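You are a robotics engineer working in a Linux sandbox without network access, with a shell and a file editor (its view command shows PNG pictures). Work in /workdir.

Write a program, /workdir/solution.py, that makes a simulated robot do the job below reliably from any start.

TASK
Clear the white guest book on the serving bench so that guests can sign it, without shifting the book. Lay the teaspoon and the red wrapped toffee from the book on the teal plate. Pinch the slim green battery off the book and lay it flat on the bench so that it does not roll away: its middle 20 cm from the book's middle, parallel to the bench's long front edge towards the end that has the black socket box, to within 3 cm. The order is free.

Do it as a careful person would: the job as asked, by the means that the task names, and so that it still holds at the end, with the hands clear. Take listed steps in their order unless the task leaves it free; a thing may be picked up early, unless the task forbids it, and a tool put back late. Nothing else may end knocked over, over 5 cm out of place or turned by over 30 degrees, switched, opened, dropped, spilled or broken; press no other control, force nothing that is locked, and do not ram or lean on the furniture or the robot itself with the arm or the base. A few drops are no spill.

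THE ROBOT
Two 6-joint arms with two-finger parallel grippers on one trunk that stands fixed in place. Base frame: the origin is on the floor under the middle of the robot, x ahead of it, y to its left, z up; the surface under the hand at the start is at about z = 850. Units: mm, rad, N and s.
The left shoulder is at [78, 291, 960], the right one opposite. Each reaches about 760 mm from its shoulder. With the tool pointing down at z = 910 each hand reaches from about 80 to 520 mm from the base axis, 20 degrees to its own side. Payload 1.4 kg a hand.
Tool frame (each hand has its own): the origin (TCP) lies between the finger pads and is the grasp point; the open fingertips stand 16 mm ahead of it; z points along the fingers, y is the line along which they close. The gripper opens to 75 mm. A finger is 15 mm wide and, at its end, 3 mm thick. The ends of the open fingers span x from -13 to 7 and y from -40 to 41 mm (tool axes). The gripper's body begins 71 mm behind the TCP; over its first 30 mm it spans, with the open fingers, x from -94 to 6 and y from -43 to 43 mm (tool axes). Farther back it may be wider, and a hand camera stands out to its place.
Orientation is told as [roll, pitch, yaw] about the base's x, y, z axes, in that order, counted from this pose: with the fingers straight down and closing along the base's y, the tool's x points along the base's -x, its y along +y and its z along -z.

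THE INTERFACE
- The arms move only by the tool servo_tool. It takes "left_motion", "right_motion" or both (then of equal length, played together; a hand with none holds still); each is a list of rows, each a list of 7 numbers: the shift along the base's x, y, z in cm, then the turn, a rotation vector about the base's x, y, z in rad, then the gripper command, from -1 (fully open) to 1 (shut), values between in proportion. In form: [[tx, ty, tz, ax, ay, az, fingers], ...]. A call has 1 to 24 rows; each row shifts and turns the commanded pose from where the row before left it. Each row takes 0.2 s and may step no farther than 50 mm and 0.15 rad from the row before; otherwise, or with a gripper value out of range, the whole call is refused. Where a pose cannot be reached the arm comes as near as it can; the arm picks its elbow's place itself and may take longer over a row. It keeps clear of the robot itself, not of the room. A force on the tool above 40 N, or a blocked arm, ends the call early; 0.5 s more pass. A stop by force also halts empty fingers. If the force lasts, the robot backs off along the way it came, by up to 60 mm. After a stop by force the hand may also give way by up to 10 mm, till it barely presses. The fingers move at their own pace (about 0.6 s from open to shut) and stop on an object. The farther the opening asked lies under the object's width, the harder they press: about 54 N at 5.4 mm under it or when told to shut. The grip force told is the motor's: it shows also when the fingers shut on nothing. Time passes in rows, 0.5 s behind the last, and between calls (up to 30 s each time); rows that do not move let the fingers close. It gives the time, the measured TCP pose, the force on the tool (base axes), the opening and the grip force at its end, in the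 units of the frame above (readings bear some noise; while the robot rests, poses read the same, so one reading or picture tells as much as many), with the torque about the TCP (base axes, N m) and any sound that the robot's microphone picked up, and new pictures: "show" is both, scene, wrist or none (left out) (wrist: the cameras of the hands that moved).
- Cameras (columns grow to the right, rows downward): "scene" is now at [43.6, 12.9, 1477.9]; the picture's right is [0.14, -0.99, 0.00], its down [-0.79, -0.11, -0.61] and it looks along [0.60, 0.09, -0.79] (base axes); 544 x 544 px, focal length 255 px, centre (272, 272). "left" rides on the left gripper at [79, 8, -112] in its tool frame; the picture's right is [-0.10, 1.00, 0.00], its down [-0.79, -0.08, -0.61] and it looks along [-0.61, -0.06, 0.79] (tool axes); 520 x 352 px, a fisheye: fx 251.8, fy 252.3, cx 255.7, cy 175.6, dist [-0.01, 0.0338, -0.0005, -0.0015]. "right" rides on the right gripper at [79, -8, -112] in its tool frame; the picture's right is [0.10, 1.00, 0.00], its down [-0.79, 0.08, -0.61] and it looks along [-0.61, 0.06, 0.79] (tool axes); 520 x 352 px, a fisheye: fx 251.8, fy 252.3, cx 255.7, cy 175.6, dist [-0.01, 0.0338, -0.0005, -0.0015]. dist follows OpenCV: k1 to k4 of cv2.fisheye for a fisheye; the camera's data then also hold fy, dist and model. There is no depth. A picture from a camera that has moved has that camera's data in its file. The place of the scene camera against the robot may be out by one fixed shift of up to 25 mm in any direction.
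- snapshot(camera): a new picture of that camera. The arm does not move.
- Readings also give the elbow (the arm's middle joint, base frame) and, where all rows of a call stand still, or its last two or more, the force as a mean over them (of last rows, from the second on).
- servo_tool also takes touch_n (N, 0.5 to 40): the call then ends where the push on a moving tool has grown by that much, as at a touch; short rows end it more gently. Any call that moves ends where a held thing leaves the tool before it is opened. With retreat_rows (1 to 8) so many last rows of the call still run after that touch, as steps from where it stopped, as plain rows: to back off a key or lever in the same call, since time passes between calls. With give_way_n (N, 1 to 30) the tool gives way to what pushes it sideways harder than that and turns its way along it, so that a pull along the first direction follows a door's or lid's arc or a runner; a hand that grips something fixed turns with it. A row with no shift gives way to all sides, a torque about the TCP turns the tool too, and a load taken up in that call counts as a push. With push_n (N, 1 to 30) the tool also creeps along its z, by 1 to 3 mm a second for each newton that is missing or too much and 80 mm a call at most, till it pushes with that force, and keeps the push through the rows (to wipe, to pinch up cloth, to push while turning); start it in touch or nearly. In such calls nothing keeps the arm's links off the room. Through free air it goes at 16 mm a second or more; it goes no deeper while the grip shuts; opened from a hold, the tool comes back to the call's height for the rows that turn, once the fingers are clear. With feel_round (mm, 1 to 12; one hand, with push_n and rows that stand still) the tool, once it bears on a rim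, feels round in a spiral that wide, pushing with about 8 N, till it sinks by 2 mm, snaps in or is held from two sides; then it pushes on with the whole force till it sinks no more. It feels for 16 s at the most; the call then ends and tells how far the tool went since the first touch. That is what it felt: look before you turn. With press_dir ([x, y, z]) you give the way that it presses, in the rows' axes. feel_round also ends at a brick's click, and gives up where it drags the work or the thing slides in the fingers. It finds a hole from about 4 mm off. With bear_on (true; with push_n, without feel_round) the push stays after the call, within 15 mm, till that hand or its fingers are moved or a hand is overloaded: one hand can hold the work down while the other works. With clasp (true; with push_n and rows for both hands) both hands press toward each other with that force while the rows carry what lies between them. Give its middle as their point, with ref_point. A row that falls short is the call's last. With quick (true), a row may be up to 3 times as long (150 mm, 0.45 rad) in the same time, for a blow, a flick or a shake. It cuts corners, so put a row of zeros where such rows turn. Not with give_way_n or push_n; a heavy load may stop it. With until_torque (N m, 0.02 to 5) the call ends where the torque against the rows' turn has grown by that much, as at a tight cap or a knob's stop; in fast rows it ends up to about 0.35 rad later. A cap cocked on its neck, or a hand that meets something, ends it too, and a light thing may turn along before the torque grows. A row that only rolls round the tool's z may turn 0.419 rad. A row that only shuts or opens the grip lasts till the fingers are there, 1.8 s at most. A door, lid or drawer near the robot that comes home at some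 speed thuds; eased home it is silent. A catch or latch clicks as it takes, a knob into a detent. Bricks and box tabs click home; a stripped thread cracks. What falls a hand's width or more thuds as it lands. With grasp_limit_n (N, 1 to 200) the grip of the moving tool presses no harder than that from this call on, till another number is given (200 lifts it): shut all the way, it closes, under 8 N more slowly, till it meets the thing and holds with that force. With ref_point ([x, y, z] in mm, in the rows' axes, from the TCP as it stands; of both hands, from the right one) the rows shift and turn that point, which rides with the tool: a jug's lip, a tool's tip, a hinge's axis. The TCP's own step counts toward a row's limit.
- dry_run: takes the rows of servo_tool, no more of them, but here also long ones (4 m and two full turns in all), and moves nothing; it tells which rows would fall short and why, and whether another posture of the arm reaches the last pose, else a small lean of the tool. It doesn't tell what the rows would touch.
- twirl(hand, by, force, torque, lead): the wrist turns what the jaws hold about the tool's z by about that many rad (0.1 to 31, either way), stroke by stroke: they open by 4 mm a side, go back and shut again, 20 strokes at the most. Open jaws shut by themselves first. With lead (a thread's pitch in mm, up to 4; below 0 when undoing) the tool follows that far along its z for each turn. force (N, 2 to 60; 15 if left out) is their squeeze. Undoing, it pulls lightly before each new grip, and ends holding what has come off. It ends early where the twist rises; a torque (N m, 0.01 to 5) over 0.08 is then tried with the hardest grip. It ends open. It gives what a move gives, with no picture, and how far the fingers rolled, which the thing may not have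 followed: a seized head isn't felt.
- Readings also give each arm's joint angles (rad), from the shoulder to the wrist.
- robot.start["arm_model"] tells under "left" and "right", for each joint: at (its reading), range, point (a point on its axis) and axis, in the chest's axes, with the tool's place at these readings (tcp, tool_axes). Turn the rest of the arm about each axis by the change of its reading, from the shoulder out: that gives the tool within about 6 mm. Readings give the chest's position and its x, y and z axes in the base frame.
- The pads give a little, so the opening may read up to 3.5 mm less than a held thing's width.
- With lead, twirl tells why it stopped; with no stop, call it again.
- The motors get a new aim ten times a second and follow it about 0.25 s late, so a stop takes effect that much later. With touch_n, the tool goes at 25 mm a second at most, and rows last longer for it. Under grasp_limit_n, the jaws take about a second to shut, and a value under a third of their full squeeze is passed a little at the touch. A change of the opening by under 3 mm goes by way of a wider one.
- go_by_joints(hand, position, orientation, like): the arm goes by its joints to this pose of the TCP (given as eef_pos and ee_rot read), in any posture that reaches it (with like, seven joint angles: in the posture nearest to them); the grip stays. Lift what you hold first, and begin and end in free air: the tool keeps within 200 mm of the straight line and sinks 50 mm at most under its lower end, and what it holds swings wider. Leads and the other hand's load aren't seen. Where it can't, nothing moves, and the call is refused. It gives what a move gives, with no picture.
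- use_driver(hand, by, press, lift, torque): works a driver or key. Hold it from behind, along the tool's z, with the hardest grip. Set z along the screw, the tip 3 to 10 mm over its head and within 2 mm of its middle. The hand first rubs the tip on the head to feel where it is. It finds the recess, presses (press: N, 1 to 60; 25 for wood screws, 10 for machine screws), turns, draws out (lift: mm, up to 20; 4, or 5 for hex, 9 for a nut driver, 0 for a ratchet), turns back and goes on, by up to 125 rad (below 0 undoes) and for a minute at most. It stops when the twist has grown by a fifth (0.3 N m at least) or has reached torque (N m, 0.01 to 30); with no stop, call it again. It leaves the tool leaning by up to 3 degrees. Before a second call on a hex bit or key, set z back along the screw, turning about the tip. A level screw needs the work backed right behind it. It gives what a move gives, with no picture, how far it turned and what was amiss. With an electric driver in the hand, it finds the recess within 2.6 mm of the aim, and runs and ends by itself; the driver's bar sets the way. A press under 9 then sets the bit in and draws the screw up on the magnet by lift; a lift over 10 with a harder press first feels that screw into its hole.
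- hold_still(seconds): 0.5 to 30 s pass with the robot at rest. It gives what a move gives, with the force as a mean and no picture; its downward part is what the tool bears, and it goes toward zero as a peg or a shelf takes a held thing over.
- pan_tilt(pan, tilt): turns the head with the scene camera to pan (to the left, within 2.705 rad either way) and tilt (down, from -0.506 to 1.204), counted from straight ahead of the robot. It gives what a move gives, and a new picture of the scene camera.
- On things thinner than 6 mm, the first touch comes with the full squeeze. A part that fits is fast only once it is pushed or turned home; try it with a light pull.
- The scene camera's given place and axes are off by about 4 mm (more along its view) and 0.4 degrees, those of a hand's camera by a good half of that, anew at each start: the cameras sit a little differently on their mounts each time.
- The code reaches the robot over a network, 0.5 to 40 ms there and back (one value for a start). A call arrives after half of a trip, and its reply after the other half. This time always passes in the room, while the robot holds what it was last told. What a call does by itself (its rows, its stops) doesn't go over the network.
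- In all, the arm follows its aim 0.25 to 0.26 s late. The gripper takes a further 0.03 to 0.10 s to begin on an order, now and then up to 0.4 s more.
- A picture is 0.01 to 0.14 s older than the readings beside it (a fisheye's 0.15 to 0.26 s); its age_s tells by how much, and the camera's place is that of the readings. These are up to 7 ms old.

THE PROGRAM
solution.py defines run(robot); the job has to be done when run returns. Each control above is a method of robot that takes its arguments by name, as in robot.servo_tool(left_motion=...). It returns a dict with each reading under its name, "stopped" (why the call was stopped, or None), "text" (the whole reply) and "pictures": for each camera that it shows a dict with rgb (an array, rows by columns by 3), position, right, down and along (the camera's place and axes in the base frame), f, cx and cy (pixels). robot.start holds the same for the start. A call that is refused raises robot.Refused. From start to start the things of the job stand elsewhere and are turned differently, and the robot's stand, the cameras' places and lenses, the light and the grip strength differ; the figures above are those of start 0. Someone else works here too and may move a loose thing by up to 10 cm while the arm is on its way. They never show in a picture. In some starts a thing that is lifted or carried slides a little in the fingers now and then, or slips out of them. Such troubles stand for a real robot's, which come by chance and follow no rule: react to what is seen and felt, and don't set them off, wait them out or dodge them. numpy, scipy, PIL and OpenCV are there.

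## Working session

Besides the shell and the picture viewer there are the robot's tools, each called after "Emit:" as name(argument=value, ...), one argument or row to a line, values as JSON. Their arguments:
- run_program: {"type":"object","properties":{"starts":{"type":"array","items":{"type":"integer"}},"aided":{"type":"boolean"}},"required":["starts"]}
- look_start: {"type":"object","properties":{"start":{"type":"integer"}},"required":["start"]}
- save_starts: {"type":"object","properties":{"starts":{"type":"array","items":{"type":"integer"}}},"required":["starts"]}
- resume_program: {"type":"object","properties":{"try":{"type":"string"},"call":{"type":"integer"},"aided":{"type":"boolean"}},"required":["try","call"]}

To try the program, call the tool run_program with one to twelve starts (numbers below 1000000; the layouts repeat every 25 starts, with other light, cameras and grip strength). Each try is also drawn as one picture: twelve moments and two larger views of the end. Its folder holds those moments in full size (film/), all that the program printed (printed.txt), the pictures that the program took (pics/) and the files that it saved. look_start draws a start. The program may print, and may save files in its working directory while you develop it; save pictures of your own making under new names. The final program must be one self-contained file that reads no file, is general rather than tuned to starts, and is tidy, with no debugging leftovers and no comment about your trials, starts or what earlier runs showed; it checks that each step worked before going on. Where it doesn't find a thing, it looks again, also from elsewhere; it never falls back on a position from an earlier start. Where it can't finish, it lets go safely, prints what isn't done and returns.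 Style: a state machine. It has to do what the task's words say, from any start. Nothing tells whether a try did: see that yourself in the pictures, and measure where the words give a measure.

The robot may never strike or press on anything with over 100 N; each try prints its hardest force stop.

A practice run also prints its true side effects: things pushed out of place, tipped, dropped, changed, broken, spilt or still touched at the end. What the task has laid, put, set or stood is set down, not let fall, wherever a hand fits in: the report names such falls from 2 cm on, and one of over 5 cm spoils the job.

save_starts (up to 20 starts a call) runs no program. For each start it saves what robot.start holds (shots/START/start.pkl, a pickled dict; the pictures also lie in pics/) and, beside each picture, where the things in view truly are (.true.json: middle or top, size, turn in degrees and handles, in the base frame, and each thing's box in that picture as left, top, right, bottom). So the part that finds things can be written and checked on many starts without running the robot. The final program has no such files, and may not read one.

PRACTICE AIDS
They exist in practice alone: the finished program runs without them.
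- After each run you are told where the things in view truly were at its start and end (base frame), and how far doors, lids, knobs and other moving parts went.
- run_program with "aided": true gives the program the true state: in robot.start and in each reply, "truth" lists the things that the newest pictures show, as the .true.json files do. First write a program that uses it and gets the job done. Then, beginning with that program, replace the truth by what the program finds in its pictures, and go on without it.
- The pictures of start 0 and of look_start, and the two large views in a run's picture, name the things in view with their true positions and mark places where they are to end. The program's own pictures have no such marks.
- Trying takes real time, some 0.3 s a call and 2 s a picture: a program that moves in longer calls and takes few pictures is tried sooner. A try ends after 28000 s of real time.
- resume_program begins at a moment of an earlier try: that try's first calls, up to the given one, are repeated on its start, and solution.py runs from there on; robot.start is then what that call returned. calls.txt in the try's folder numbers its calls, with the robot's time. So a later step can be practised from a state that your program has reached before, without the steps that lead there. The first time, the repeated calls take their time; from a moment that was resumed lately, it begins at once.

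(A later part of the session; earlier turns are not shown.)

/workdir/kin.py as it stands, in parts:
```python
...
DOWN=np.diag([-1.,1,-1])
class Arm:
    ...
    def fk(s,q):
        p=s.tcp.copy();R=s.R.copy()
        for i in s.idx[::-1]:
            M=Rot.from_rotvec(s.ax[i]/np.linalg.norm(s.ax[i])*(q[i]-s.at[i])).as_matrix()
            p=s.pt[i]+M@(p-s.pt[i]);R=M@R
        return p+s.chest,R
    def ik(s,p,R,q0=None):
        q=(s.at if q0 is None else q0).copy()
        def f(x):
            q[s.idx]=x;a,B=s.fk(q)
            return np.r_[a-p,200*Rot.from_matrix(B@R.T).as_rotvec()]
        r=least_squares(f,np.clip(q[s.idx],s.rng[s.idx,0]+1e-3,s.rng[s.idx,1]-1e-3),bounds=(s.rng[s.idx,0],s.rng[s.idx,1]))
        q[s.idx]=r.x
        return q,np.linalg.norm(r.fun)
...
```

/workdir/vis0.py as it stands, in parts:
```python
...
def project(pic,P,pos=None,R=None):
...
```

View /workdir/pics/a.png

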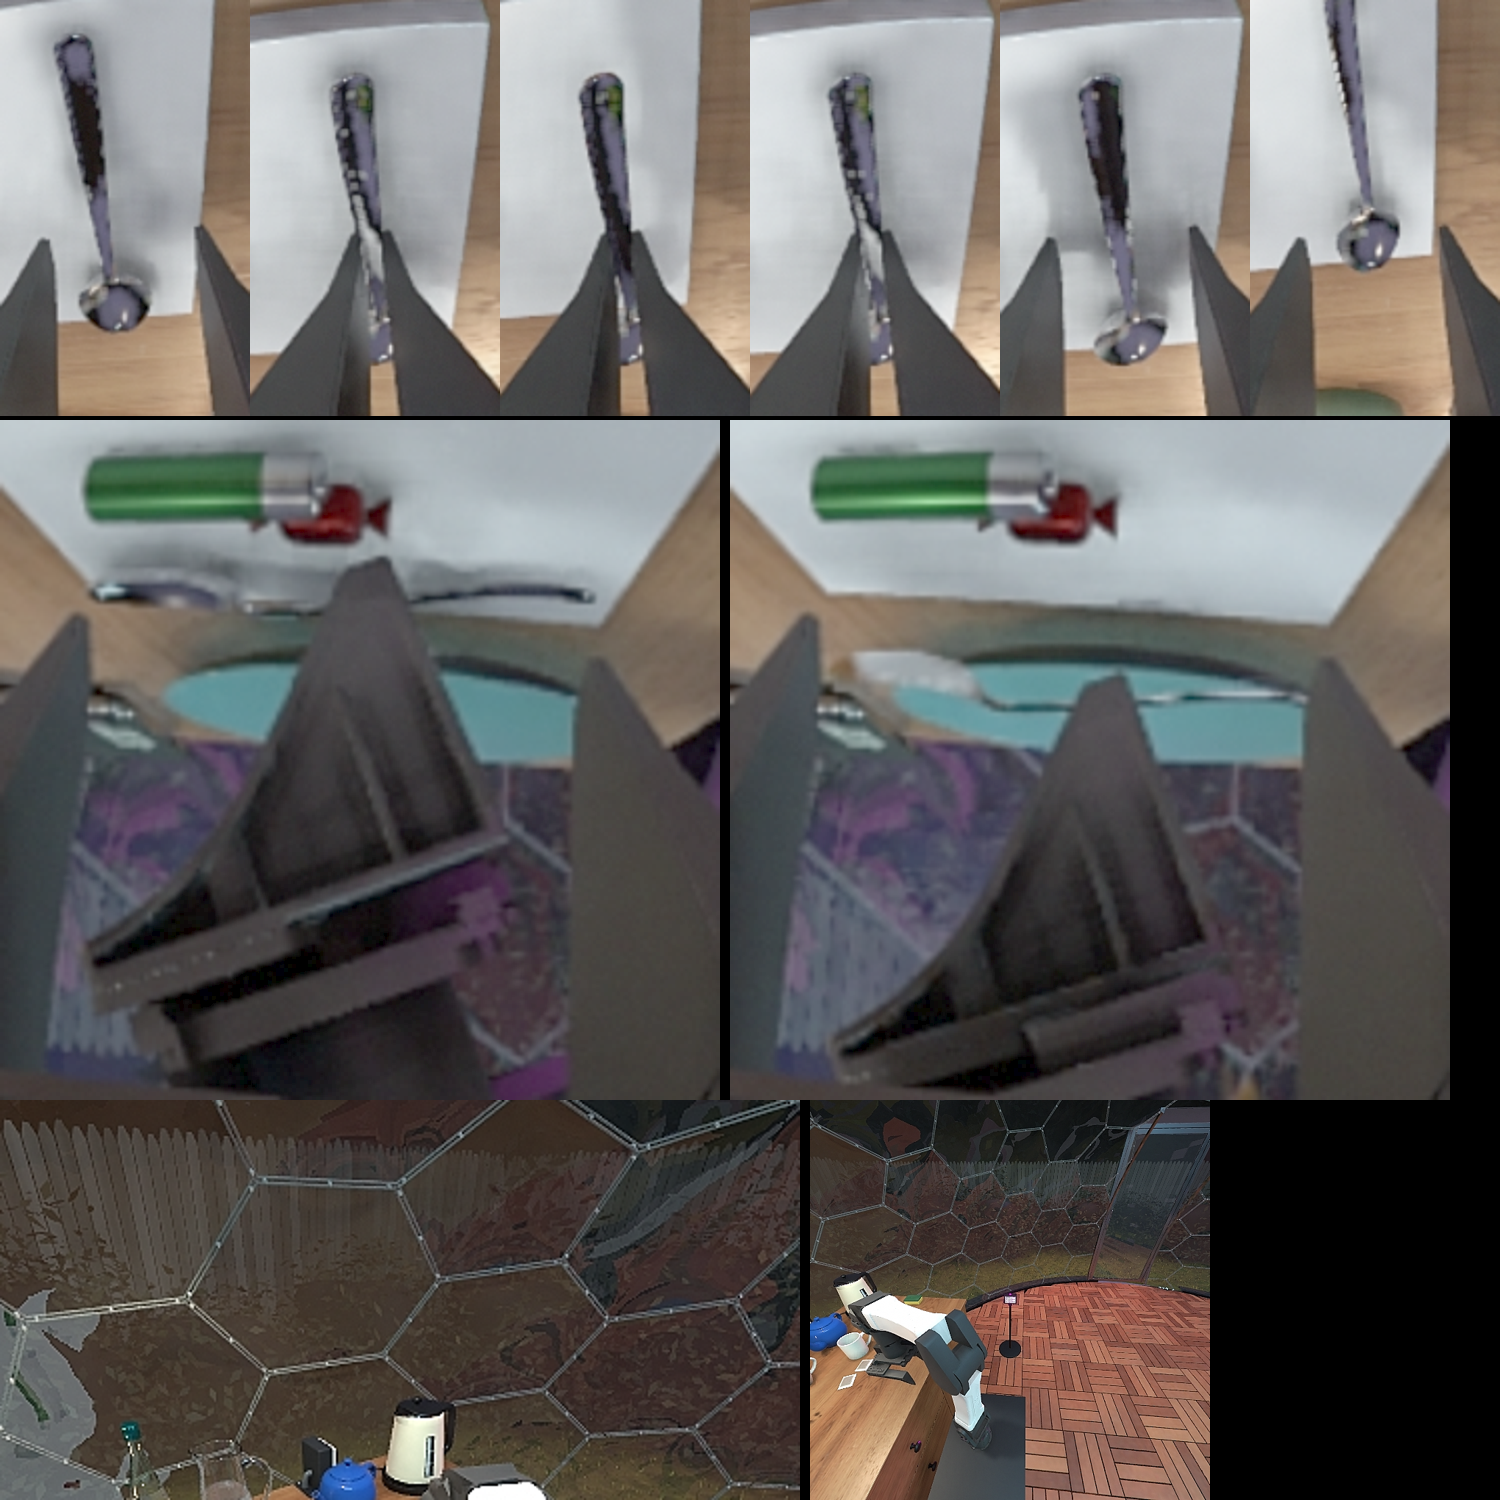

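```bash
cd /workdir; cat > jan.py <<'E'
import sys,pickle,numpy as np
from kin import *
log=pickle.load(open(sys.argv[1]+'/log.pkl','rb')); s=pickle.load(open(f'shots/{sys.argv[2]}/start.pkl','rb'))
np.set_printoptions(linewidth=200,suppress=True,formatter={'float':lambda x:f'{x:6.1f}'})
prev={}
for l in log:
    if 'cmd' not in l: continue
    h=l['h'];A=Arm(s['arm_model'][h],s['chest position']);rep=l['rep']
    q0=np.array(rep[h+'_joint angles'])
    p=np.array(rep[h+'_eef_pos']);R=Rot.from_euler('xyz',rep[h+'_ee_rot']).as_matrix()@DOWN
    q,_=A.ik(p,R,q0); qc,_=A.ik(*l['cmd'],q0)
    d=(q-prev.get(h,q))[A.idx]; prev[h]=q
    print(h[0],l['tag'].ljust(5),'dq',1e3*d,'lead',1e3*(qc-q)[A.idx],'fk',A.fk(q0)[0]-p)
E
python3 jan.py runs/004_start0 0 | cut -c1-150; python3 jan.py runs/005_start18 18 | cut -c1-150
```

```text
l look  dq [   0.0    0.0    0.0    0.0    0.0    0.0] lead [  -6.2   16.4  -14.5   -1.9    3.6   -5.7] fk [  -0.3   -0.2   -0.3]
l still dq [  -0.1    1.1   -0.9   -1.2    0.2    1.6] lead [  -6.1   15.3  -13.6   -0.6    3.4   -7.2] fk [  -0.3   -0.2   -0.1]
l       dq [ -26.1  102.5   -0.1 -108.8    0.1  -24.7] lead [  -6.3   20.9  -15.3   -2.1   -7.1   -7.0] fk [  -0.1   -0.4    0.2]
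l       dq [  -1.1    2.3  103.3 -120.7   -0.2   -0.7] lead [  -5.2   21.6   -4.2    1.2   -6.9   -6.3] fk [  -0.5    0.2   -0.2]
l       dq [   0.3   19.6   38.1  -47.8    0.5    1.0] lead [  -5.5    8.9    7.0   -7.1   -7.4   -7.2] fk [  -0.5   -0.5    0.0]
l +y    dq [  -5.6   -0.2    1.6   -1.3   -0.0   -4.2] lead [  -4.1    6.1   10.3   -8.1   -9.1   -7.0] fk [  -0.3   -0.1   -0.6]
l +y    dq [  -3.2   -0.5    3.6   -3.1    0.0   -2.0] lead [  -5.2    3.6   11.4   -7.4  -10.8   -9.0] fk [   0.0    0.2    0.5]
l +y    dq [  -3.9   -0.3   11.9   -5.9   -2.1   -3.6] lead [  -5.5    0.9    4.2   -3.8  -10.5   -9.4] fk [   0.1   -0.3    0.4]
l +y    dq [  -5.4    1.4   -0.4    1.8   -1.2   -4.5] lead [  -4.5   -3.4    9.3   -7.9  -11.0   -8.9] fk [   0.2   -0.1    0.7]
l +y    dq [  -5.4   -0.9    4.3   -2.3   -3.2   -5.6] lead [  -3.4   -5.4    9.6   -7.7   -9.5   -7.2] fk [  -0.2   -0.0    0.2]
l +y    dq [  -1.3   -0.7   13.0   -6.6    1.3   -1.2] lead [  -6.5   -7.6    1.1   -3.3  -12.6  -10.0] fk [   0.1   -0.0    0.2]
l -y    dq [   0.4   -0.2    0.3   -0.2   -0.2   -0.5] lead [  -2.6   -4.6   -3.7   -1.0  -10.6   -5.5] fk [   0.2    0.3    0.2]
l -y    dq [   2.1   -0.2    1.5   -1.3    0.1    0.1] lead [  -0.4   -1.5   -9.7    2.5   -8.9   -1.6] fk [   0.3    0.2    0.5]
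l -y    dq [   1.1    0.2   -2.2    1.3   -2.3   -0.9] lead [   2.8    1.3  -12.1    3.5   -4.9    3.3] fk [   0.0    0.2    0.0]
l -y    dq [   6.9   -0.9   -5.8    0.3    2.9    7.1] lead [   0.3    5.2  -11.0    5.5   -6.1    0.2] fk [   0.3   -0.3    0.5]
l -y    dq [   3.6    2.7  -11.3    3.0   -0.7    2.4] lead [   0.9    5.6   -4.5    4.8   -3.7    1.7] fk [  -0.2    0.3   -0.2]
l -y    dq [   4.6   -0.5    1.1    1.3   -0.7    4.4] lead [   0.6    9.2  -10.5    5.9   -1.3    1.3] fk [  -0.3   -0.3   -0.1]
l -y    dq [   3.0    0.3   -4.5    4.7    1.2    2.8] lead [   1.8   12.0  -10.9    3.7   -0.8    2.4] fk [  -0.2    0.5   -0.1]
l -y    dq [   6.6    7.0   -8.7    3.3    1.4    6.2] lead [  -0.5    8.2   -7.2    2.8   -0.5    0.1] fk [  -0.2    0.0   -0.3]
l +x    dq [  -2.0    1.7   -2.3   -1.7   -3.3   -2.1] lead [  -0.2   14.1  -16.9    8.5    2.1    0.7] fk [  -0.2    0.0    0.0]
l +x    dq [  -1.3    6.7   -9.7    3.1    0.3    0.7] lead [  -0.6   15.0  -19.2    9.6    1.2   -1.5] fk [   0.0    0.4    0.0]
l +x    dq [  -0.4   12.9  -21.8    8.8   -0.1   -0.3] lead [  -1.8    9.9   -9.6    4.9    0.7   -2.7] fk [  -0.0    0.2    0.4]
l +x    dq [  -0.9    8.5  -14.5    4.5    1.6   -0.2] lead [  -2.5    9.2   -7.4    4.8   -1.6   -4.0] fk [  -0.3   -0.5    0.3]
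l +x    dq [  -0.1    7.8  -10.4    2.5   -0.1   -0.1] lead [  -4.0    9.2   -9.4    6.6   -2.2   -5.3] fk [  -0.1   -0.7   -0.0]
l +x    dq [  -0.7    7.2  -15.9    8.8    0.5    1.2] lead [  -4.9    9.9   -6.1    2.2   -3.4   -8.0] fk [   0.2   -0.1    0.5]
l -x    dq [   1.2    0.3   -1.3    0.9   -0.3   -0.7] lead [  -4.5    1.6    7.8   -3.1   -2.4   -5.8] fk [  -0.1   -0.4    0.3]
l -x    dq [  -0.7   -2.1   16.1   -3.8   -1.6   -0.9] lead [  -2.1   -4.1    4.1   -3.7   -0.1   -3.4] fk [  -0.1   -0.5   -0.1]
l -x    dq [   1.8   -2.4   13.0   -5.0    0.7   -0.2] lead [  -2.4   -9.5    3.4   -3.0   -0.2   -1.7] fk [  -0.3   -0.7    0.2]
l -x    dq [   1.0   -1.7    7.2    1.0    0.2    1.9] lead [  -1.7  -15.5    8.3   -8.2    0.2   -2.0] fk [  -0.4   -0.1   -0.5]
l -x    dq [   0.3   -8.6   14.8   -6.3   -0.3   -0.6] lead [  -0.4  -14.6    5.6   -6.0    1.1    0.1] fk [   0.0   -0.1    0.1]
l -x    dq [   1.1   -7.0   11.5   -3.5    0.1    1.2] lead [   0.2  -15.3    6.0   -6.5    1.7    0.5] fk [   0.1   -0.1    0.4]
l -x    dq [   1.0  -10.1   16.7   -6.4    0.4    1.0] lead [   0.9  -12.7    1.0   -4.0    2.0    1.1] fk [  -0.0    0.5   -0.4]
l -x    dq [   2.3   -8.0   12.1   -3.7    0.9    2.1] lead [   0.3  -12.2    0.6   -4.2    1.8    0.6] fk [  -0.4   -0.5   -0.0]
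l +z    dq [   0.4    0.4   -0.2   -0.1    0.2    0.4] lead [  -0.2  -13.8   -5.5    3.3    1.6    0.2] fk [   0.1   -0.1   -0.2]
l +z    dq [   0.1    0.8   -5.3    8.2   -1.7   -0.3] lead [  -0.2  -15.6   -6.5    2.6    3.3    0.4] fk [  -0.1    0.3   -0.4]
l +z    dq [   0.1   -1.0   -2.8    3.8    0.0    0.1] lead [  -0.3  -15.6  -10.1    6.2    3.3    0.4] fk [   0.0    0.3    0.3]
l +z    dq [  -0.4    1.1  -11.8    8.8    0.9    0.3] lead [   0.0  -17.7   -4.9    4.8    2.4    0.1] fk [  -0.2    0.0   -0.5]
l +z    dq [   1.4   -1.2   -1.5    5.5    1.7    1.7] lead [  -1.3  -17.5   -9.9    6.8    0.6   -1.6] fk [  -0.2    0.5   -0.1]
l +z    dq [  -0.7    0.4   -4.8    5.3   -0.6   -0.5] lead [  -0.7  -18.7  -11.8    9.0    1.2   -1.2] fk [  -0.2    0.2    0.1]
l       dq [  -5.3   -0.1   12.2  -33.0   -1.1   -5.2] lead [  -7.3   -3.9    1.3    0.3   -2.5   -7.0] fk [  -0.4   -0.0    0.4]
l -z    dq [  -1.7   -0.0    6.6   -2.4   -0.3    0.9] lead [  -5.6   -2.7    0.8   -4.6   -2.2   -7.9] fk [  -0.1   -0.5    0.2]
l -z    dq [   0.6    0.5    8.4  -12.0    0.3    0.1] lead [  -6.2   -2.0   -1.4    0.0   -2.5   -8.0] fk [  -0.2   -0.3   -0.2]
l -z    dq [  -0.6   -1.3    8.0  -10.0   -0.3    0.7] lead [  -5.6    0.6   -3.4    2.8   -2.2   -8.7] fk [   0.0    0.4   -0.5]
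l -z    dq [  -0.0    3.0   -3.7   -0.5   -0.1   -1.1] lead [  -5.6   -1.1    6.2   -4.1   -2.1   -7.6] fk [  -0.2    0.5   -0.2]
l -z    dq [  -1.5   -2.0    3.4   -5.4    0.6   -0.2] lead [  -4.0    2.3    8.7   -5.9   -2.7   -7.4] fk [   0.3    0.4   -0.1]
l -z    dq [  -0.2   -0.4    6.7   -6.3   -0.1   -0.2] lead [  -3.9    4.2    7.9   -6.9   -2.6   -7.2] fk [  -0.0   -0.6   -0.4]
l -z    dq [   0.4    2.4    1.1   -3.4    0.2    0.4] lead [  -4.3    3.3   12.5  -10.7   -2.8   -7.6] fk [  -0.5   -0.2   -0.4]
l -z    dq [   0.0   -1.3    6.4   -7.9    1.0   -0.4] lead [  -4.3    6.1   11.8   -9.9   -3.8   -7.2] fk [  -0.2   -0.5   -0.3]
l -z    dq [   0.3    0.7    5.4   -4.4   -1.5    0.5] lead [  -4.6    7.0   12.0  -12.7   -2.3   -7.7] fk [  -0.3   -0.0    0.0]
l -z    dq [  -0.1    0.8    4.2   -9.2    0.4   -0.8] lead [  -4.5    7.9   13.3  -10.7   -2.7   -6.9] fk [  -0.6   -0.0   -0.8]
l -z    dq [   0.2    2.0    6.5   -8.5    0.1    0.2] lead [  -4.7    7.6   12.1   -9.3   -2.7   -7.1] fk [  -0.2   -0.1    0.4]
l -z    dq [  -0.1    2.0    5.0   -7.0   -0.0   -0.1] lead [  -4.6    7.4   12.5   -9.4   -2.7   -7.1] fk [   0.1   -0.3   -0.4]
l -z    dq [  -0.5    0.4   11.2  -11.6   -0.2   -0.5] lead [  -4.1    8.8    6.6   -4.9   -2.5   -6.6] fk [  -0.2   -0.4   -0.3]
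l -z    dq [  -0.1    1.6    4.4   -4.4   -1.7    0.2] lead [  -4.0    9.1    7.4   -7.5   -0.8   -6.7] fk [  -0.4   -0.0   -0.3]
l -z    dq [   0.5    0.0    6.0   -6.0    0.2    0.5] lead [  -4.5   11.0    6.5   -8.6   -1.1   -7.2] fk [   0.2    0.0    0.1]
l -z    dq [  -0.8    0.4    4.3   -6.4    1.3   -1.0] lead [  -3.8   12.6    7.3   -9.2   -2.4   -6.3] fk [  -0.3    0.5   -0.5]
l -z    dq [  -0.2    5.4    1.2   -6.7   -0.1   -0.2] lead [  -3.5    9.2   11.0   -9.5   -2.3   -6.1] fk [  -0.3    0.4   -0.0]
l -z    dq [   0.0   -1.2   10.9   -9.7    0.0    0.0] lead [  -3.6   12.4    5.1   -6.8   -2.3   -6.1] fk [  -0.3   -0.6    0.5]
l -z    dq [   0.1    4.7   -0.1   -4.6    0.0    0.1] lead [  -3.6    9.8   10.0   -9.2   -2.3   -6.1] fk [  -0.4    0.5   -0.3]
l -z    dq [   0.2    1.2    5.9   -7.0    0.1    0.2] lead [  -3.8   10.8    8.9   -9.1   -2.4   -6.3] fk [  -0.3   -0.5    0.3]
l -z    dq [   0.5   -0.2   10.3  -11.9    0.9    0.2] lead [  -4.3   13.2    3.3   -4.1   -3.3   -6.5] fk [   0.0    0.5    0.5]
l -z    dq [   0.6    1.3   -0.1   -1.2    0.2    0.5] lead [  -4.9   14.2    8.0   -9.8   -3.5   -7.0] fk [  -0.1   -0.2    0.2]
l -z    dq [  -0.1    0.7    0.2   -0.8   -0.0   -0.1] lead [  -4.8   15.8   12.4  -15.8   -3.5   -6.9] fk [  -0.2   -0.2    0.5]
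l -z    dq [  -0.3    0.3   -0.1   -0.3   -0.1   -0.3] lead [  -4.5   17.9   17.0  -22.4   -3.3   -6.7] fk [   0.1   -0.4    0.7]
l +z    dq [  -0.3    0.2   -0.3    0.1   -0.1   -0.3] lead [  -4.2   15.3   12.8  -15.6   -3.2   -6.4] fk [   0.4    0.3    0.7]
l +z    dq [  -0.4   -0.5   -0.0    0.5   -0.2   -0.4] lead [  -3.8   13.5    8.3   -9.2   -3.0   -6.0] fk [   0.4    0.1    0.5]
l +z    dq [  -0.3   -0.0   -0.8    0.8   -0.1   -0.3] lead [  -3.5   11.2    4.5   -3.1   -2.9   -5.7] fk [  -0.2    0.2    0.2]
l +z    dq [   1.0   -0.1    0.2    0.1    0.4    0.9] lead [  -4.5    9.1   -0.4    3.7   -3.3   -6.7] fk [  -0.3   -0.3    0.2]
l +z    dq [   0.3   -0.2    0.3   -0.1    0.1    0.3] lead [  -4.8    7.1   -5.5   10.8   -3.5   -6.9] fk [  -0.2   -0.2    0.2]
l +z    dq [  -0.6   -0.3   -2.9    7.2   -1.0   -0.8] lead [  -4.2    5.4   -7.4   10.5   -2.4   -6.1] fk [  -0.5   -0.2   -0.2]
l +z    dq [  -0.0    1.2   -3.0    6.3    0.5    0.7] lead [  -4.2    2.1   -9.3   11.2   -3.0   -6.9] fk [  -0.2    0.6   -0.1]
l +z    dq [   0.1   -2.2   -0.5    8.8   -0.9   -0.8] lead [  -4.3    2.2  -13.8    9.4   -2.1   -6.1] fk [   0.1   -0.3   -0.1]
l +z    dq [  -0.5    0.6   -7.2    9.1    1.0   -0.1] lead [  -3.8   -0.3  -11.7    7.3   -3.1   -6.0] fk [  -0.2    0.4   -0.5]
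l +z    dq [  -1.0    0.5   -6.6    9.8   -1.7   -0.3] lead [  -2.9   -2.7  -10.2    4.5   -1.4   -5.7] fk [  -0.3   -0.1    0.2]
l +z    dq [   0.2   -1.7   -6.1    3.7    0.5   -0.4] lead [  -3.1   -2.8   -9.3    7.9   -1.9   -5.3] fk [   0.2    0.0   -0.1]
l +z    dq [   0.4    1.3   -8.2    9.3    0.4    0.7] lead [  -3.5   -5.9   -6.3    5.7   -2.3   -6.0] fk [  -0.0    0.3   -0.4]
l       dq [  -0.7  -19.4 -226.9  255.5   -1.2   -1.1] lead [  -2.8  -13.9  -12.3   10.5   -1.1   -4.9] fk [  -0.4   -0.0   -0.3]
l       dq [   0.0    0.0    0.0    0.0    0.0    0.0] lead [  -2.6   -7.0    3.9   -3.9   -1.0   -0.6] fk [  -0.2    0.3   -0.2]
r       dq [   0.0    0.0    0.0    0.0    0.0    0.0] lead [  -1.1   -9.4    9.3   -6.3   -0.2    1.0] fk [  -0.1   -0.1    0.0]
l       dq [ 344.6  556.1 -664.3 -191.9 -446.5 -964.8] lead [   6.3   19.3  -24.9   18.2   -3.7   -4.6] fk [  -0.4   -0.1    0.2]
l       dq [ -24.0   -3.3  204.3 -167.8 -104.6 -111.2] lead [  -2.8   -3.8   -9.6    4.4   -7.1   -0.5] fk [  -0.1   -0.4   -0.3]
l       dq [  -1.2    2.7   75.2 -113.0  -88.7  -31.3] lead [  -1.4   11.4    9.9   -9.2  -10.5   -2.7] fk [   0.1   -0.2    0.6]
l       dq [  84.4   40.5  -98.5   -4.7   11.3  103.2] lead [   5.9   19.5  -25.6   17.3    7.2    1.8] fk [  -0.0   -0.3    0.2]
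l       dq [ 100.6  324.6 -765.4  581.2  309.5   11.3] lead [  10.8   13.9  -28.9   34.6   19.9   13.5] fk [   0.2   -0.4   -0.2]
l       dq [  51.2 -375.3  715.0 -492.5  549.6 1511.5] lead [   0.3    4.9  -39.0   33.9   -7.7    4.7] fk [  -0.2   -0.1   -0.7]
l       dq [   3.4    1.9  209.0 -222.9    3.7    6.6] lead [  -3.1   11.2  -22.6   23.3  -11.4   -1.9] fk [  -0.3    0.2    0.1]
r       dq [-287.0  543.3 -624.7 -219.1 -438.7 -1616.8] lead [  -3.2    7.1   -5.8    3.1   -0.9    0.3] fk [  -0.2   -0.4   -0.2]
r       dq [ -44.7  -12.2  312.2 -321.1 -183.5  -88.8] lead [   0.2  -11.0   12.5   -9.6   -4.5    0.6] fk [  -0.5    0.6    0.1]
r       dq [  32.2   -4.2   17.8  -93.2  -62.6   67.8] lead [   5.2  -13.3    1.6   -1.9   -3.2   12.7] fk [   0.1   -0.1    0.2]
l       dq [   2.2    1.6   64.1  -81.6    1.3   -1.0] lead [  -5.3   34.4   -6.2   -0.5  -12.7   -0.9] fk [   0.2    0.1    0.4]
r       dq [   0.0    0.0    0.0    0.0    0.0    0.0] lead [   5.2  -13.3    1.6   -1.9   -3.2   12.7] fk [   0.1   -0.1    0.2]
l       dq [  -1.6    1.8   -2.1   -4.9    5.3    0.9] lead [  -3.7   32.6   -4.1    4.4  -18.0   -1.8] fk [  -0.4    0.3    0.0]
r       dq [   0.3   -0.4    0.2   -0.1    0.1    0.3] lead [   4.9  -12.9    1.3   -1.8   -3.3   12.3] fk [   0.2   -0.2    0.1]
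l       dq [  -0.5   -2.6 -111.6  154.9   -1.3   -1.6] lead [  -3.2    0.8  -37.4   28.7  -16.7   -0.2] fk [  -0.1    0.1    0.2]
r       dq [   0.0    0.0    0.0    0.0    0.0    0.0] lead [   4.9  -12.9    1.3   -1.8   -3.3   12.3] fk [   0.2   -0.2    0.1]
l       dq [   0.7    8.2  102.9 -151.8    1.4    1.7] lead [  -3.9   25.0   -0.2    8.1  -18.1   -2.0] fk [  -0.0    0.1    0.0]
l       dq [  -1.6   -2.4   -0.1    2.1   -0.6   -1.5] lead [  -2.3   27.4   -0.1    5.9  -17.4   -0.5] fk [  -0.0   -0.3   -0.1]
l       dq [  -0.2  -10.0 -210.0  261.5   -3.9   -1.1] lead [  -2.1    3.2  -46.3   34.8  -13.5    0.7] fk [   0.3    0.5   -0.5]
r       dq [-735.5 -588.0  242.0  735.5  687.7  600.7] lead [  -2.7    2.7   -9.6    7.9    2.6    4.3] fk [  -0.5    0.2   -0.2]
l       dq [-1115.0 -572.6  400.9  518.3 -248.1 -1068.6] lead [  -2.1   24.9  -37.9   33.5    6.7   -2.2] fk [  -0.2    0.2    0.4]
```

```bash
cd /workdir; python3 - <<'E'
from vis0 import *
from PIL import Image
tiles=[]
for i in list(range(0,40,2)):
    s=pickle.load(open(f'/workdir/shots/{i}/start.pkl','rb'))
    T={t['name']:t for c in ('scene','left','right') for t in json.load(open(f'/workdir/shots/{i}/pics/000_{c}.true.json'))['things']}
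    p=s['pictures']['scene']; c=np.array(T['guest book']['centre'])
    X,Y=np.meshgrid(np.arange(160,-190,-2.),np.arange(380,-400,-2.),indexing='ij')
    u=project(p,np.stack([X+c[0],Y+c[1],0*X+855],-1)).astype(np.float32)
    tiles.append(cv2.remap(p['rgb'],u[...,0],u[...,1],cv2.INTER_CUBIC))
Image.fromarray(np.vstack([np.hstack(tiles[k:k+4]) for k in range(0,20,4)])).save('pics/a.png')
tiles=[]
for i in list(range(0,40,2)):
    s=pickle.load(open(f'/workdir/shots/{i}/start.pkl','rb'))
    tiles.append(cv2.resize(s['pictures']['left' if i%4 else 'right']['rgb'],None,fx=.75,fy=.75,interpolation=cv2.INTER_AREA))
Image.fromarray(np.vstack([np.hstack(tiles[k:k+4]) for k in range(0,20,4)])).save('pics/b.png')
E
```

```text
(no output)
```

View /workdir/pics/a.png

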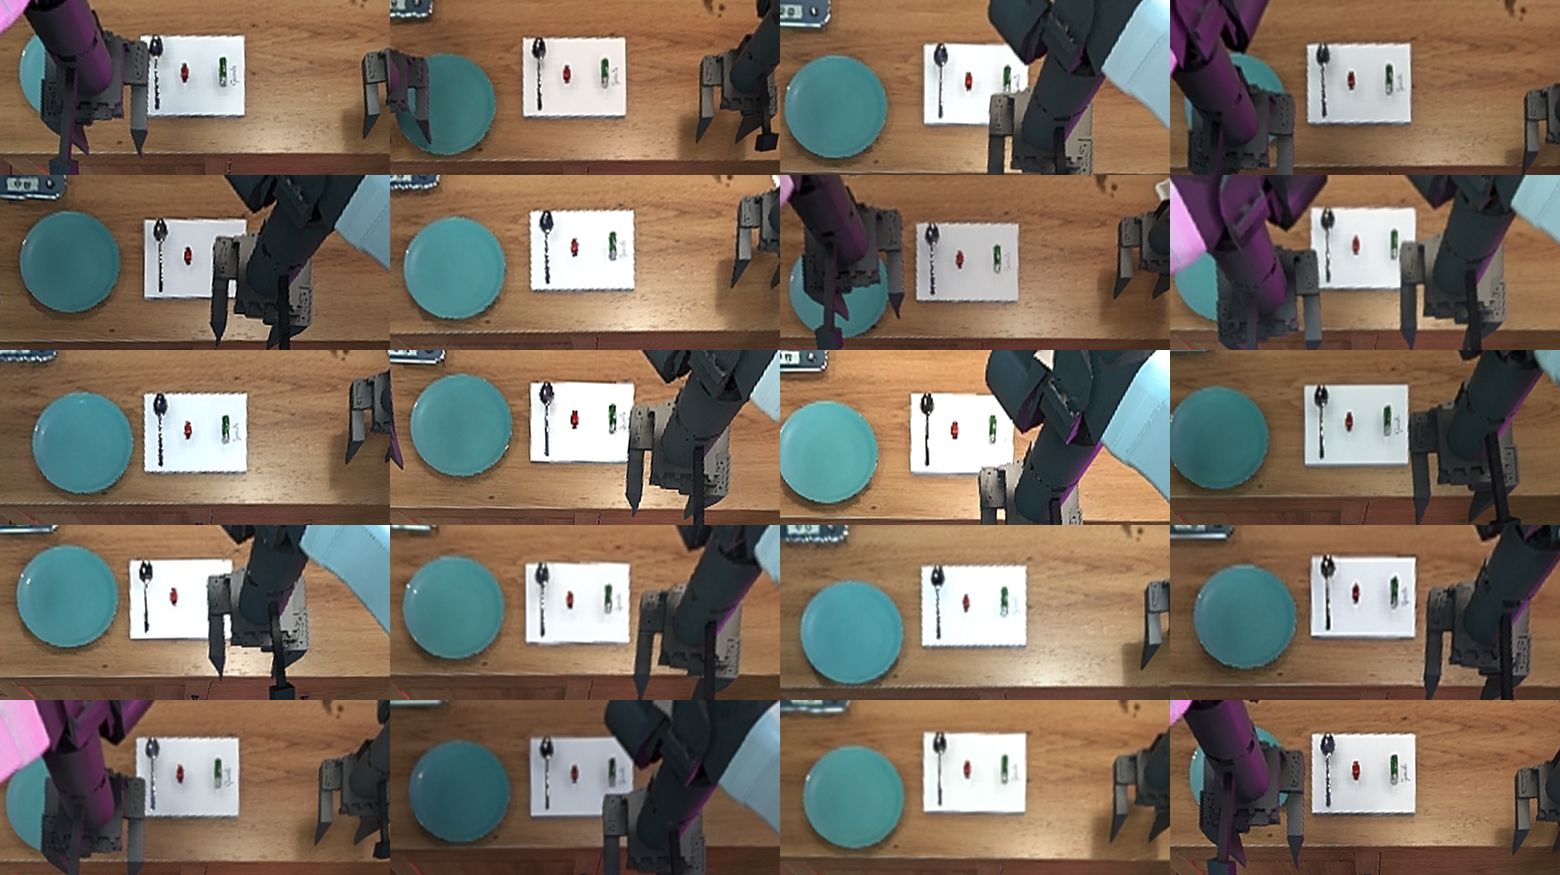

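View /workdir/pics/b.png

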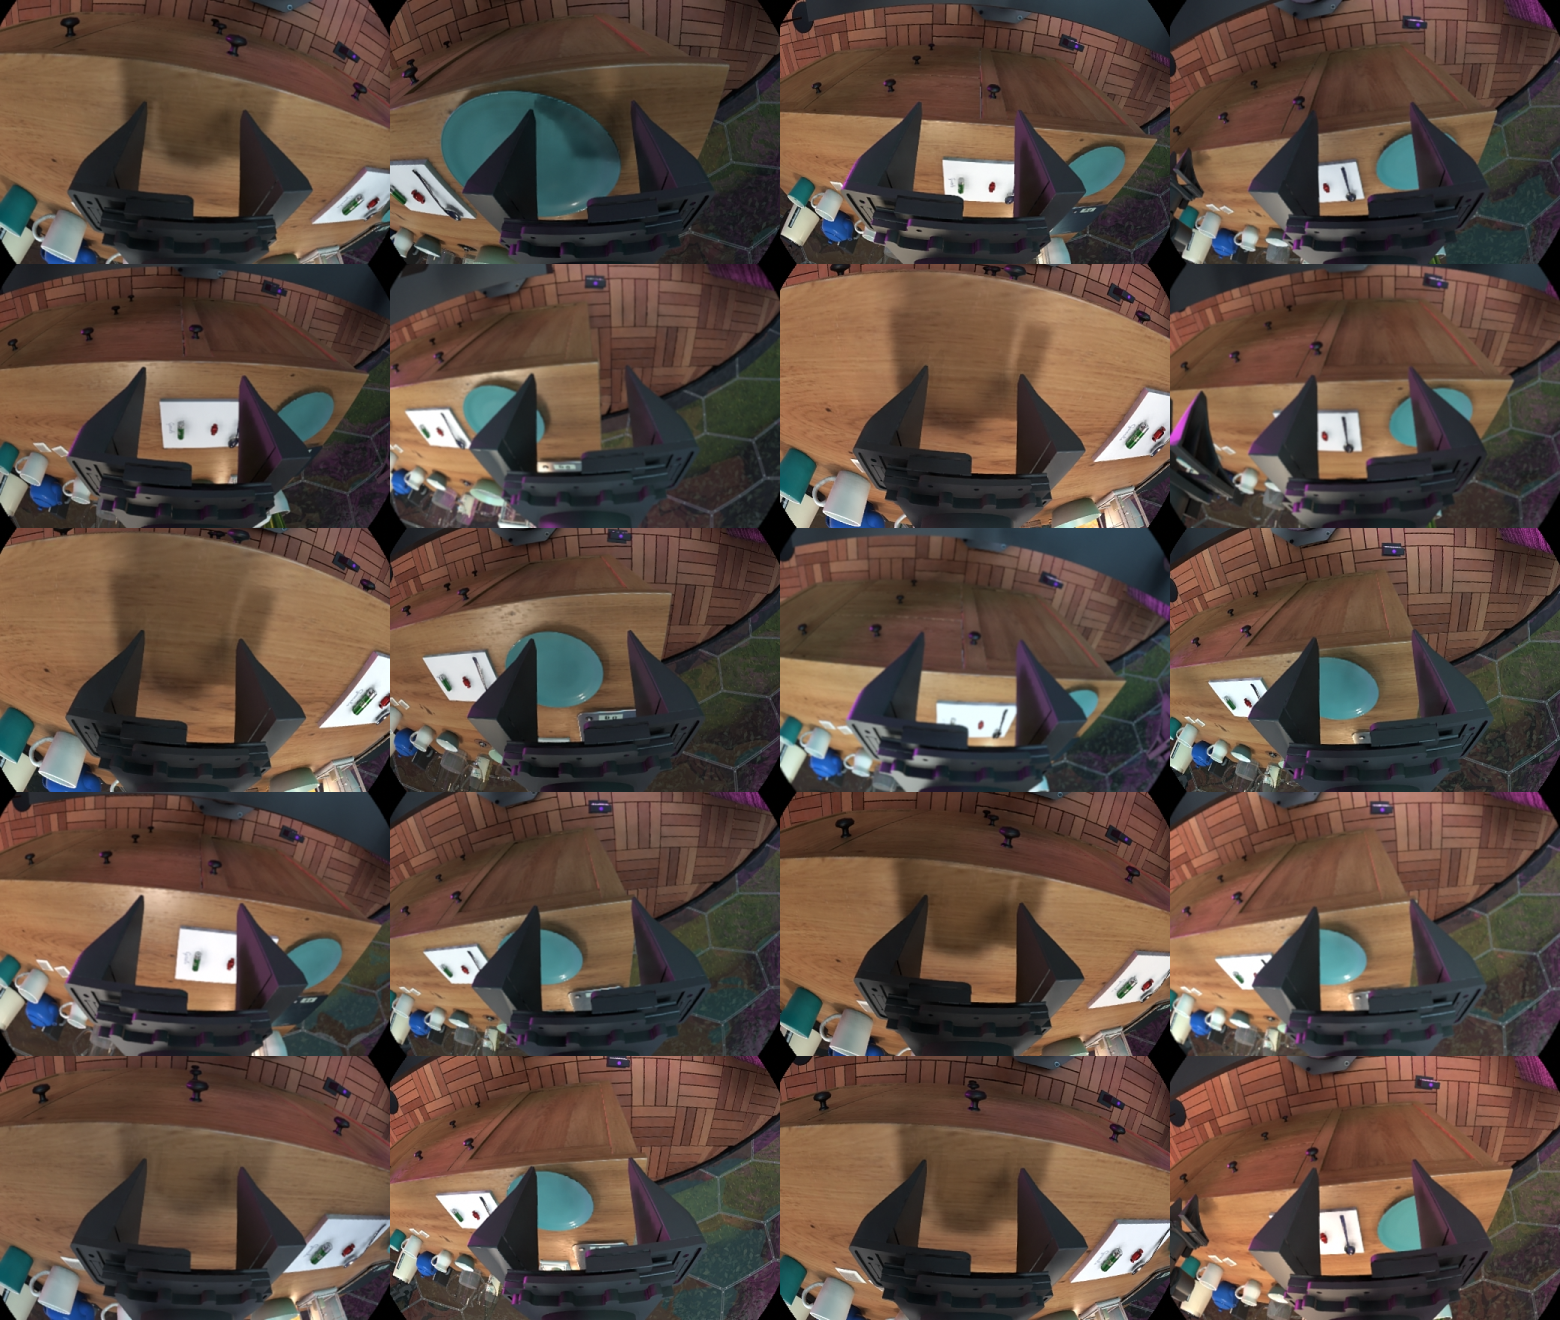

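```bash
cd /workdir; cat > fing.py <<'E'
from vis0 import *
from kin import DOWN
from PIL import Image
def toolcam(rep,h):
    p=rep['pictures'][h]; R=Rot.from_euler('xyz',rep[h+'_ee_rot']).as_matrix()@DOWN
    return R.T@(np.array(p['position'])-rep[h+'_eef_pos']), R.T@np.array([p['right'],p['down'],p['along']]).T
def ray(p,u):
    m=np.array([(u[0]-p['cx'])/p['f'],(u[1]-p['cy'])/p['fy']]); r=np.linalg.norm(m); th=r;k=p['dist']
    for _ in range(10): t2=th*th; th=r/(1+t2*(k[0]+t2*(k[1]+t2*(k[2]+t2*k[3]))))
    return np.r_[m/r*np.sin(th),np.cos(th)]
if __name__=='__main__':
    log=pickle.load(open('runs/004_start0/log.pkl','rb')); rep=log[0]['rep']
    o,A=toolcam(rep,'left'); print(o,A)
    for u in [(187,146),(160,182),(103,252),(320,135),(343,165),(418,245),(195,170),(195,280),(318,150),(336,240)]:
        d=A@ray(rep['pictures']['left'],u); print(u,np.round(o+d*(6.5-o[0])/d[0],1), np.round(o+d*(np.sign(d[1])*37.5-o[1])/d[1],1))
    tiles=[]
    for h in('left','right'):
        ims=[]
        for i in range(40):
            s=pickle.load(open(f'shots/{i}/start.pkl','rb')); ims.append(s['pictures'][h]['rgb'].max(2))
            if i<3: print(h,np.round(toolcam(s,h)[0],1))
        tiles.append(np.median(ims,0).astype('uint8'))
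    a=cv2.resize(np.vstack([t[120:300,80:440] for t in tiles]),None,fx=4,fy=4,interpolation=cv2.INTER_CUBIC)
    Image.fromarray((255*(a/255)**.6).astype('uint8')).save('pics/a.png')
E
python3 fing.py
```

```text
[  80.33065702    6.92996633 -111.693738  ] [[-9.49524119e-02 -7.88249850e-01 -6.07924118e-01]
 [ 9.95513269e-01 -7.56655138e-02 -5.73492629e-02]
 [-7.75031779e-04 -6.10695631e-01  7.91966312e-01]]
(187, 146) [  6.5 -43.   19.9] [ 14.6 -37.5   5.5]
(160, 182) [  6.5 -50.2 -14.8] [ 22.9 -37.5 -36.3]
(103, 252) [  6.5 -64.8 -60.2] [ 34.6 -37.5 -79.8]
(320, 135) [ 6.5 38.9 19.7] [ 9.8 37.5 13.8]
(343, 165) [  6.5  44.1 -12.3] [ 19.6  37.5 -30. ]
(418, 245) [  6.5  60.8 -65.4] [ 38.4  37.5 -85.4]
(195, 170) [  6.5 -32.2  -6.7] [ -3.4 -37.5   7.5]
(195, 280) [  6.5 -20.8 -70.9] [-38.  -37.5 -46.2]
(318, 150) [ 6.5 34.2  3.1] [-2.5 37.5 17.1]
(336, 240) [  6.5  29.3 -57.5] [-20.5  37.5 -37.7]
left [  80.5    7.2 -111.1]
left [  81.     8.  -111.1]
left [  78.4    7.4 -111.2]
right [  80.2   -7.  -112.3]
right [  79.5   -5.7 -112.2]
right [  79.9   -8.8 -112.3]
```

View /workdir/pics/a.png

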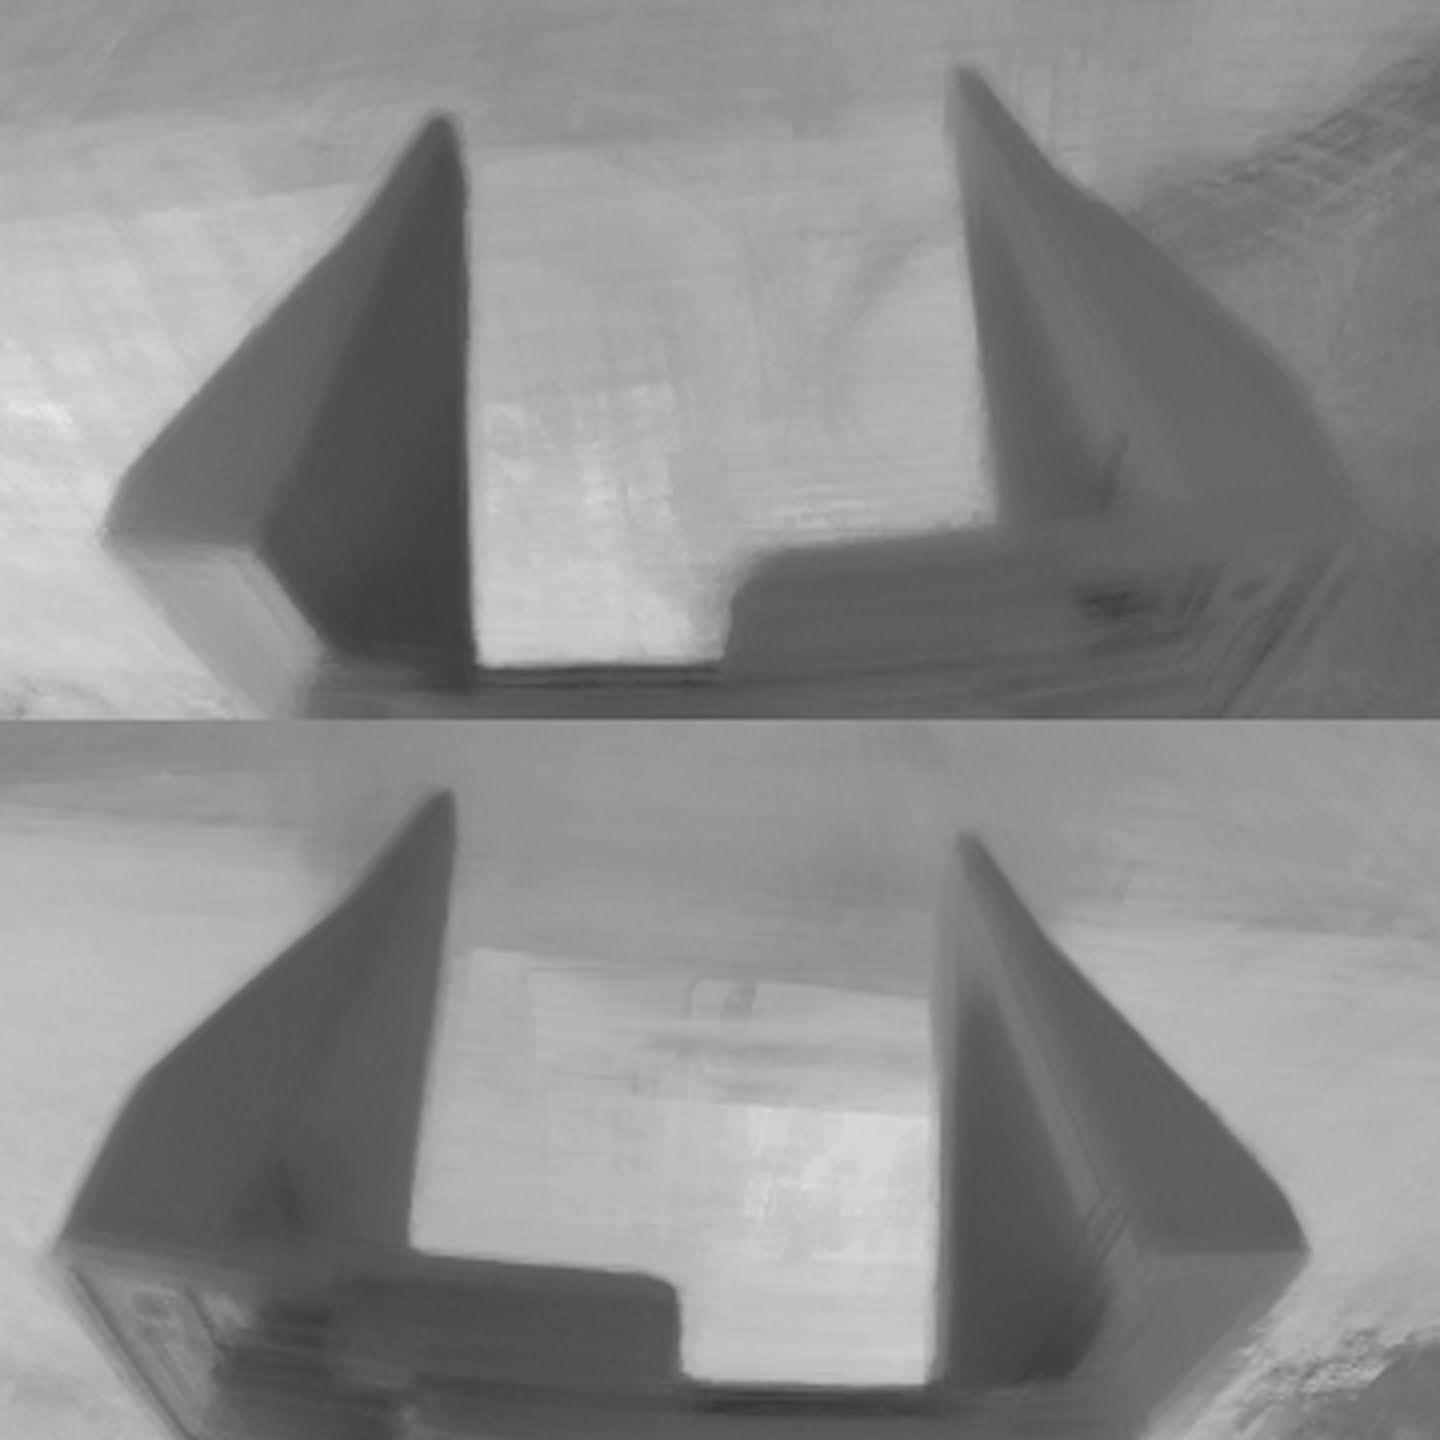

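```bash
cd /workdir; cat > fing2.py <<'E'
from fing import *
def tip(p,u):
    g=p['rgb'].astype(np.float32).mean(2); k=4
    w=cv2.resize(cv2.getRectSubPix(g,(25,25),(float(u[0]),float(u[1]))),None,fx=k,fy=k,interpolation=cv2.INTER_CUBIC)
    bg=np.median(w[:6*k]); fg=np.percentile(w[18*k:],15)
    if bg-fg<45: return None
    n,lab=cv2.connectedComponents((w<(bg+fg)/2).astype(np.uint8))
    b=lab[-1]; 
    if not b.any(): return None
    ys,xs=np.nonzero(lab==np.bincount(b[b>0]).argmax()); top=ys.min()
    if top<2*k: return None
    return u+(np.array([xs[ys<top+3*k].mean()+.5,top])/k-12.5)
for h in('left','right'):
    U=[];X=[];O=[]
    for i in range(40):
        s=pickle.load(open(f'shots/{i}/start.pkl','rb')); p=s['pictures'][h]; o,A=toolcam(s,h); g=s[h+'_finger_gap']
        P=np.array([[8,-g/2-2,16],[8,g/2+2,16]]); u=project(p,P,o,A); t=[tip(p,x) for x in u]
        O.append(np.r_[o,np.degrees(Rot.from_matrix(A@toolcam(pickle.load(open('shots/0/start.pkl','rb')),h)[1].T).as_rotvec())])
        if any(x is None for x in t): continue
        t=np.array(t); U.append(t.ravel())
        d=[A@ray(p,x) for x in t]; X.append(np.ravel([o+e*(16-o[2])/e[2] for e in d])[[0,1,3,4]]-[0,-g/2,0,g/2])
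    X=np.array(X);U=np.array(U)
    print(h,len(U),np.round(np.mean(U,0),1),np.round(np.std(U,0),1),np.round(np.mean(X,0),1),np.round(np.std(X,0),1),'width sd',np.std(X[:,3]-X[:,1]).round(2),np.std(U[:,2]-U[:,0]).round(2)); print(np.mean(O,0).round(2),np.std(O,0).round(2))
log=pickle.load(open('runs/004_start0/log.pkl','rb'))+pickle.load(open('runs/005_start18/log.pkl','rb'))
for l in log[:45]+log[-25:]:
    s=l['rep'];h=l['h']
    if h not in s['pictures']: continue
    p=s['pictures'][h]; o,A=toolcam(s,h); g=s[h+'_finger_gap']
    P=np.array([[8,-g/2-2,16],[8,g/2+2,16]]); u=project(p,P,o,A); t=[tip(p,x) for x in u]
    print(h,g,[None if x is None else (x-y).round(1) for x,y in zip(t,u)])
E
python3 fing2.py
```

```text
left 4 [189.1 147.2 319.7 135.9] [1.6 1.6 2.4 1.7] [ 6.8 -1.7  6.9  1.1] [1.1 1.9 1.1 1.8] width sd 1.48 2.81
[ 7.9560e+01  7.5800e+00 -1.1107e+02  3.0000e-02 -1.0000e-02  1.2000e-01] [0.93 0.82 0.19 0.06 0.07 0.05]
right 1 [191.4 135.6 323.9 148.5] [0. 0. 0. 0.] [ 6.4 -2.7  5.4  2.7] [0. 0. 0. 0.] width sd 0.0 0.0
[ 7.9690e+01 -7.8100e+00 -1.1231e+02 -3.0000e-02 -4.0000e-02  1.2000e-01] [0.89 1.   0.18 0.06 0.06 0.05]
left 75.0 [array([-3.7, -1.5]), array([-3. , -2.2])]
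left 75.0 [array([-3.7, -2. ]), array([-2.9, -2. ])]
left 75.0 [array([-3. , -1.5]), array([-2.4, -2.2])]
left 75.0 [array([-3.4, -1.5]), array([-2.8, -2. ])]
left 41.2 [array([-3. , -2.2]), None]
left 41.2 [array([-2.8, -1.8]), None]
left 41.2 [array([-3.5, -1.8]), None]
left 75.2 [None, array([11.7, -6. ])]
left 75.2 [None, array([11.7, -3.5])]
left 75.2 [array([0.4, 0.2]), None]
left 75.2 [None, None]
left 41.0 [array([-2.2,  1.5]), None]
right 75.0 [array([-11.5,  -3.8]), None]
right 75.0 [array([-0. ,  3.8]), None]
right 75.0 [array([0.2, 4. ]), None]
left 5.5 [None, None]
right 75.0 [array([0.1, 3.5]), None]
left 5.5 [None, None]
right 75.0 [None, None]
left 5.5 [None, None]
left 37.4 [array([-2.,  1.]), array([-4.3,  1.2])]
left 37.4 [array([-1.8,  1.8]), array([-3.8,  1.8])]
left 37.4 [array([-1.6,  1.8]), None]
```

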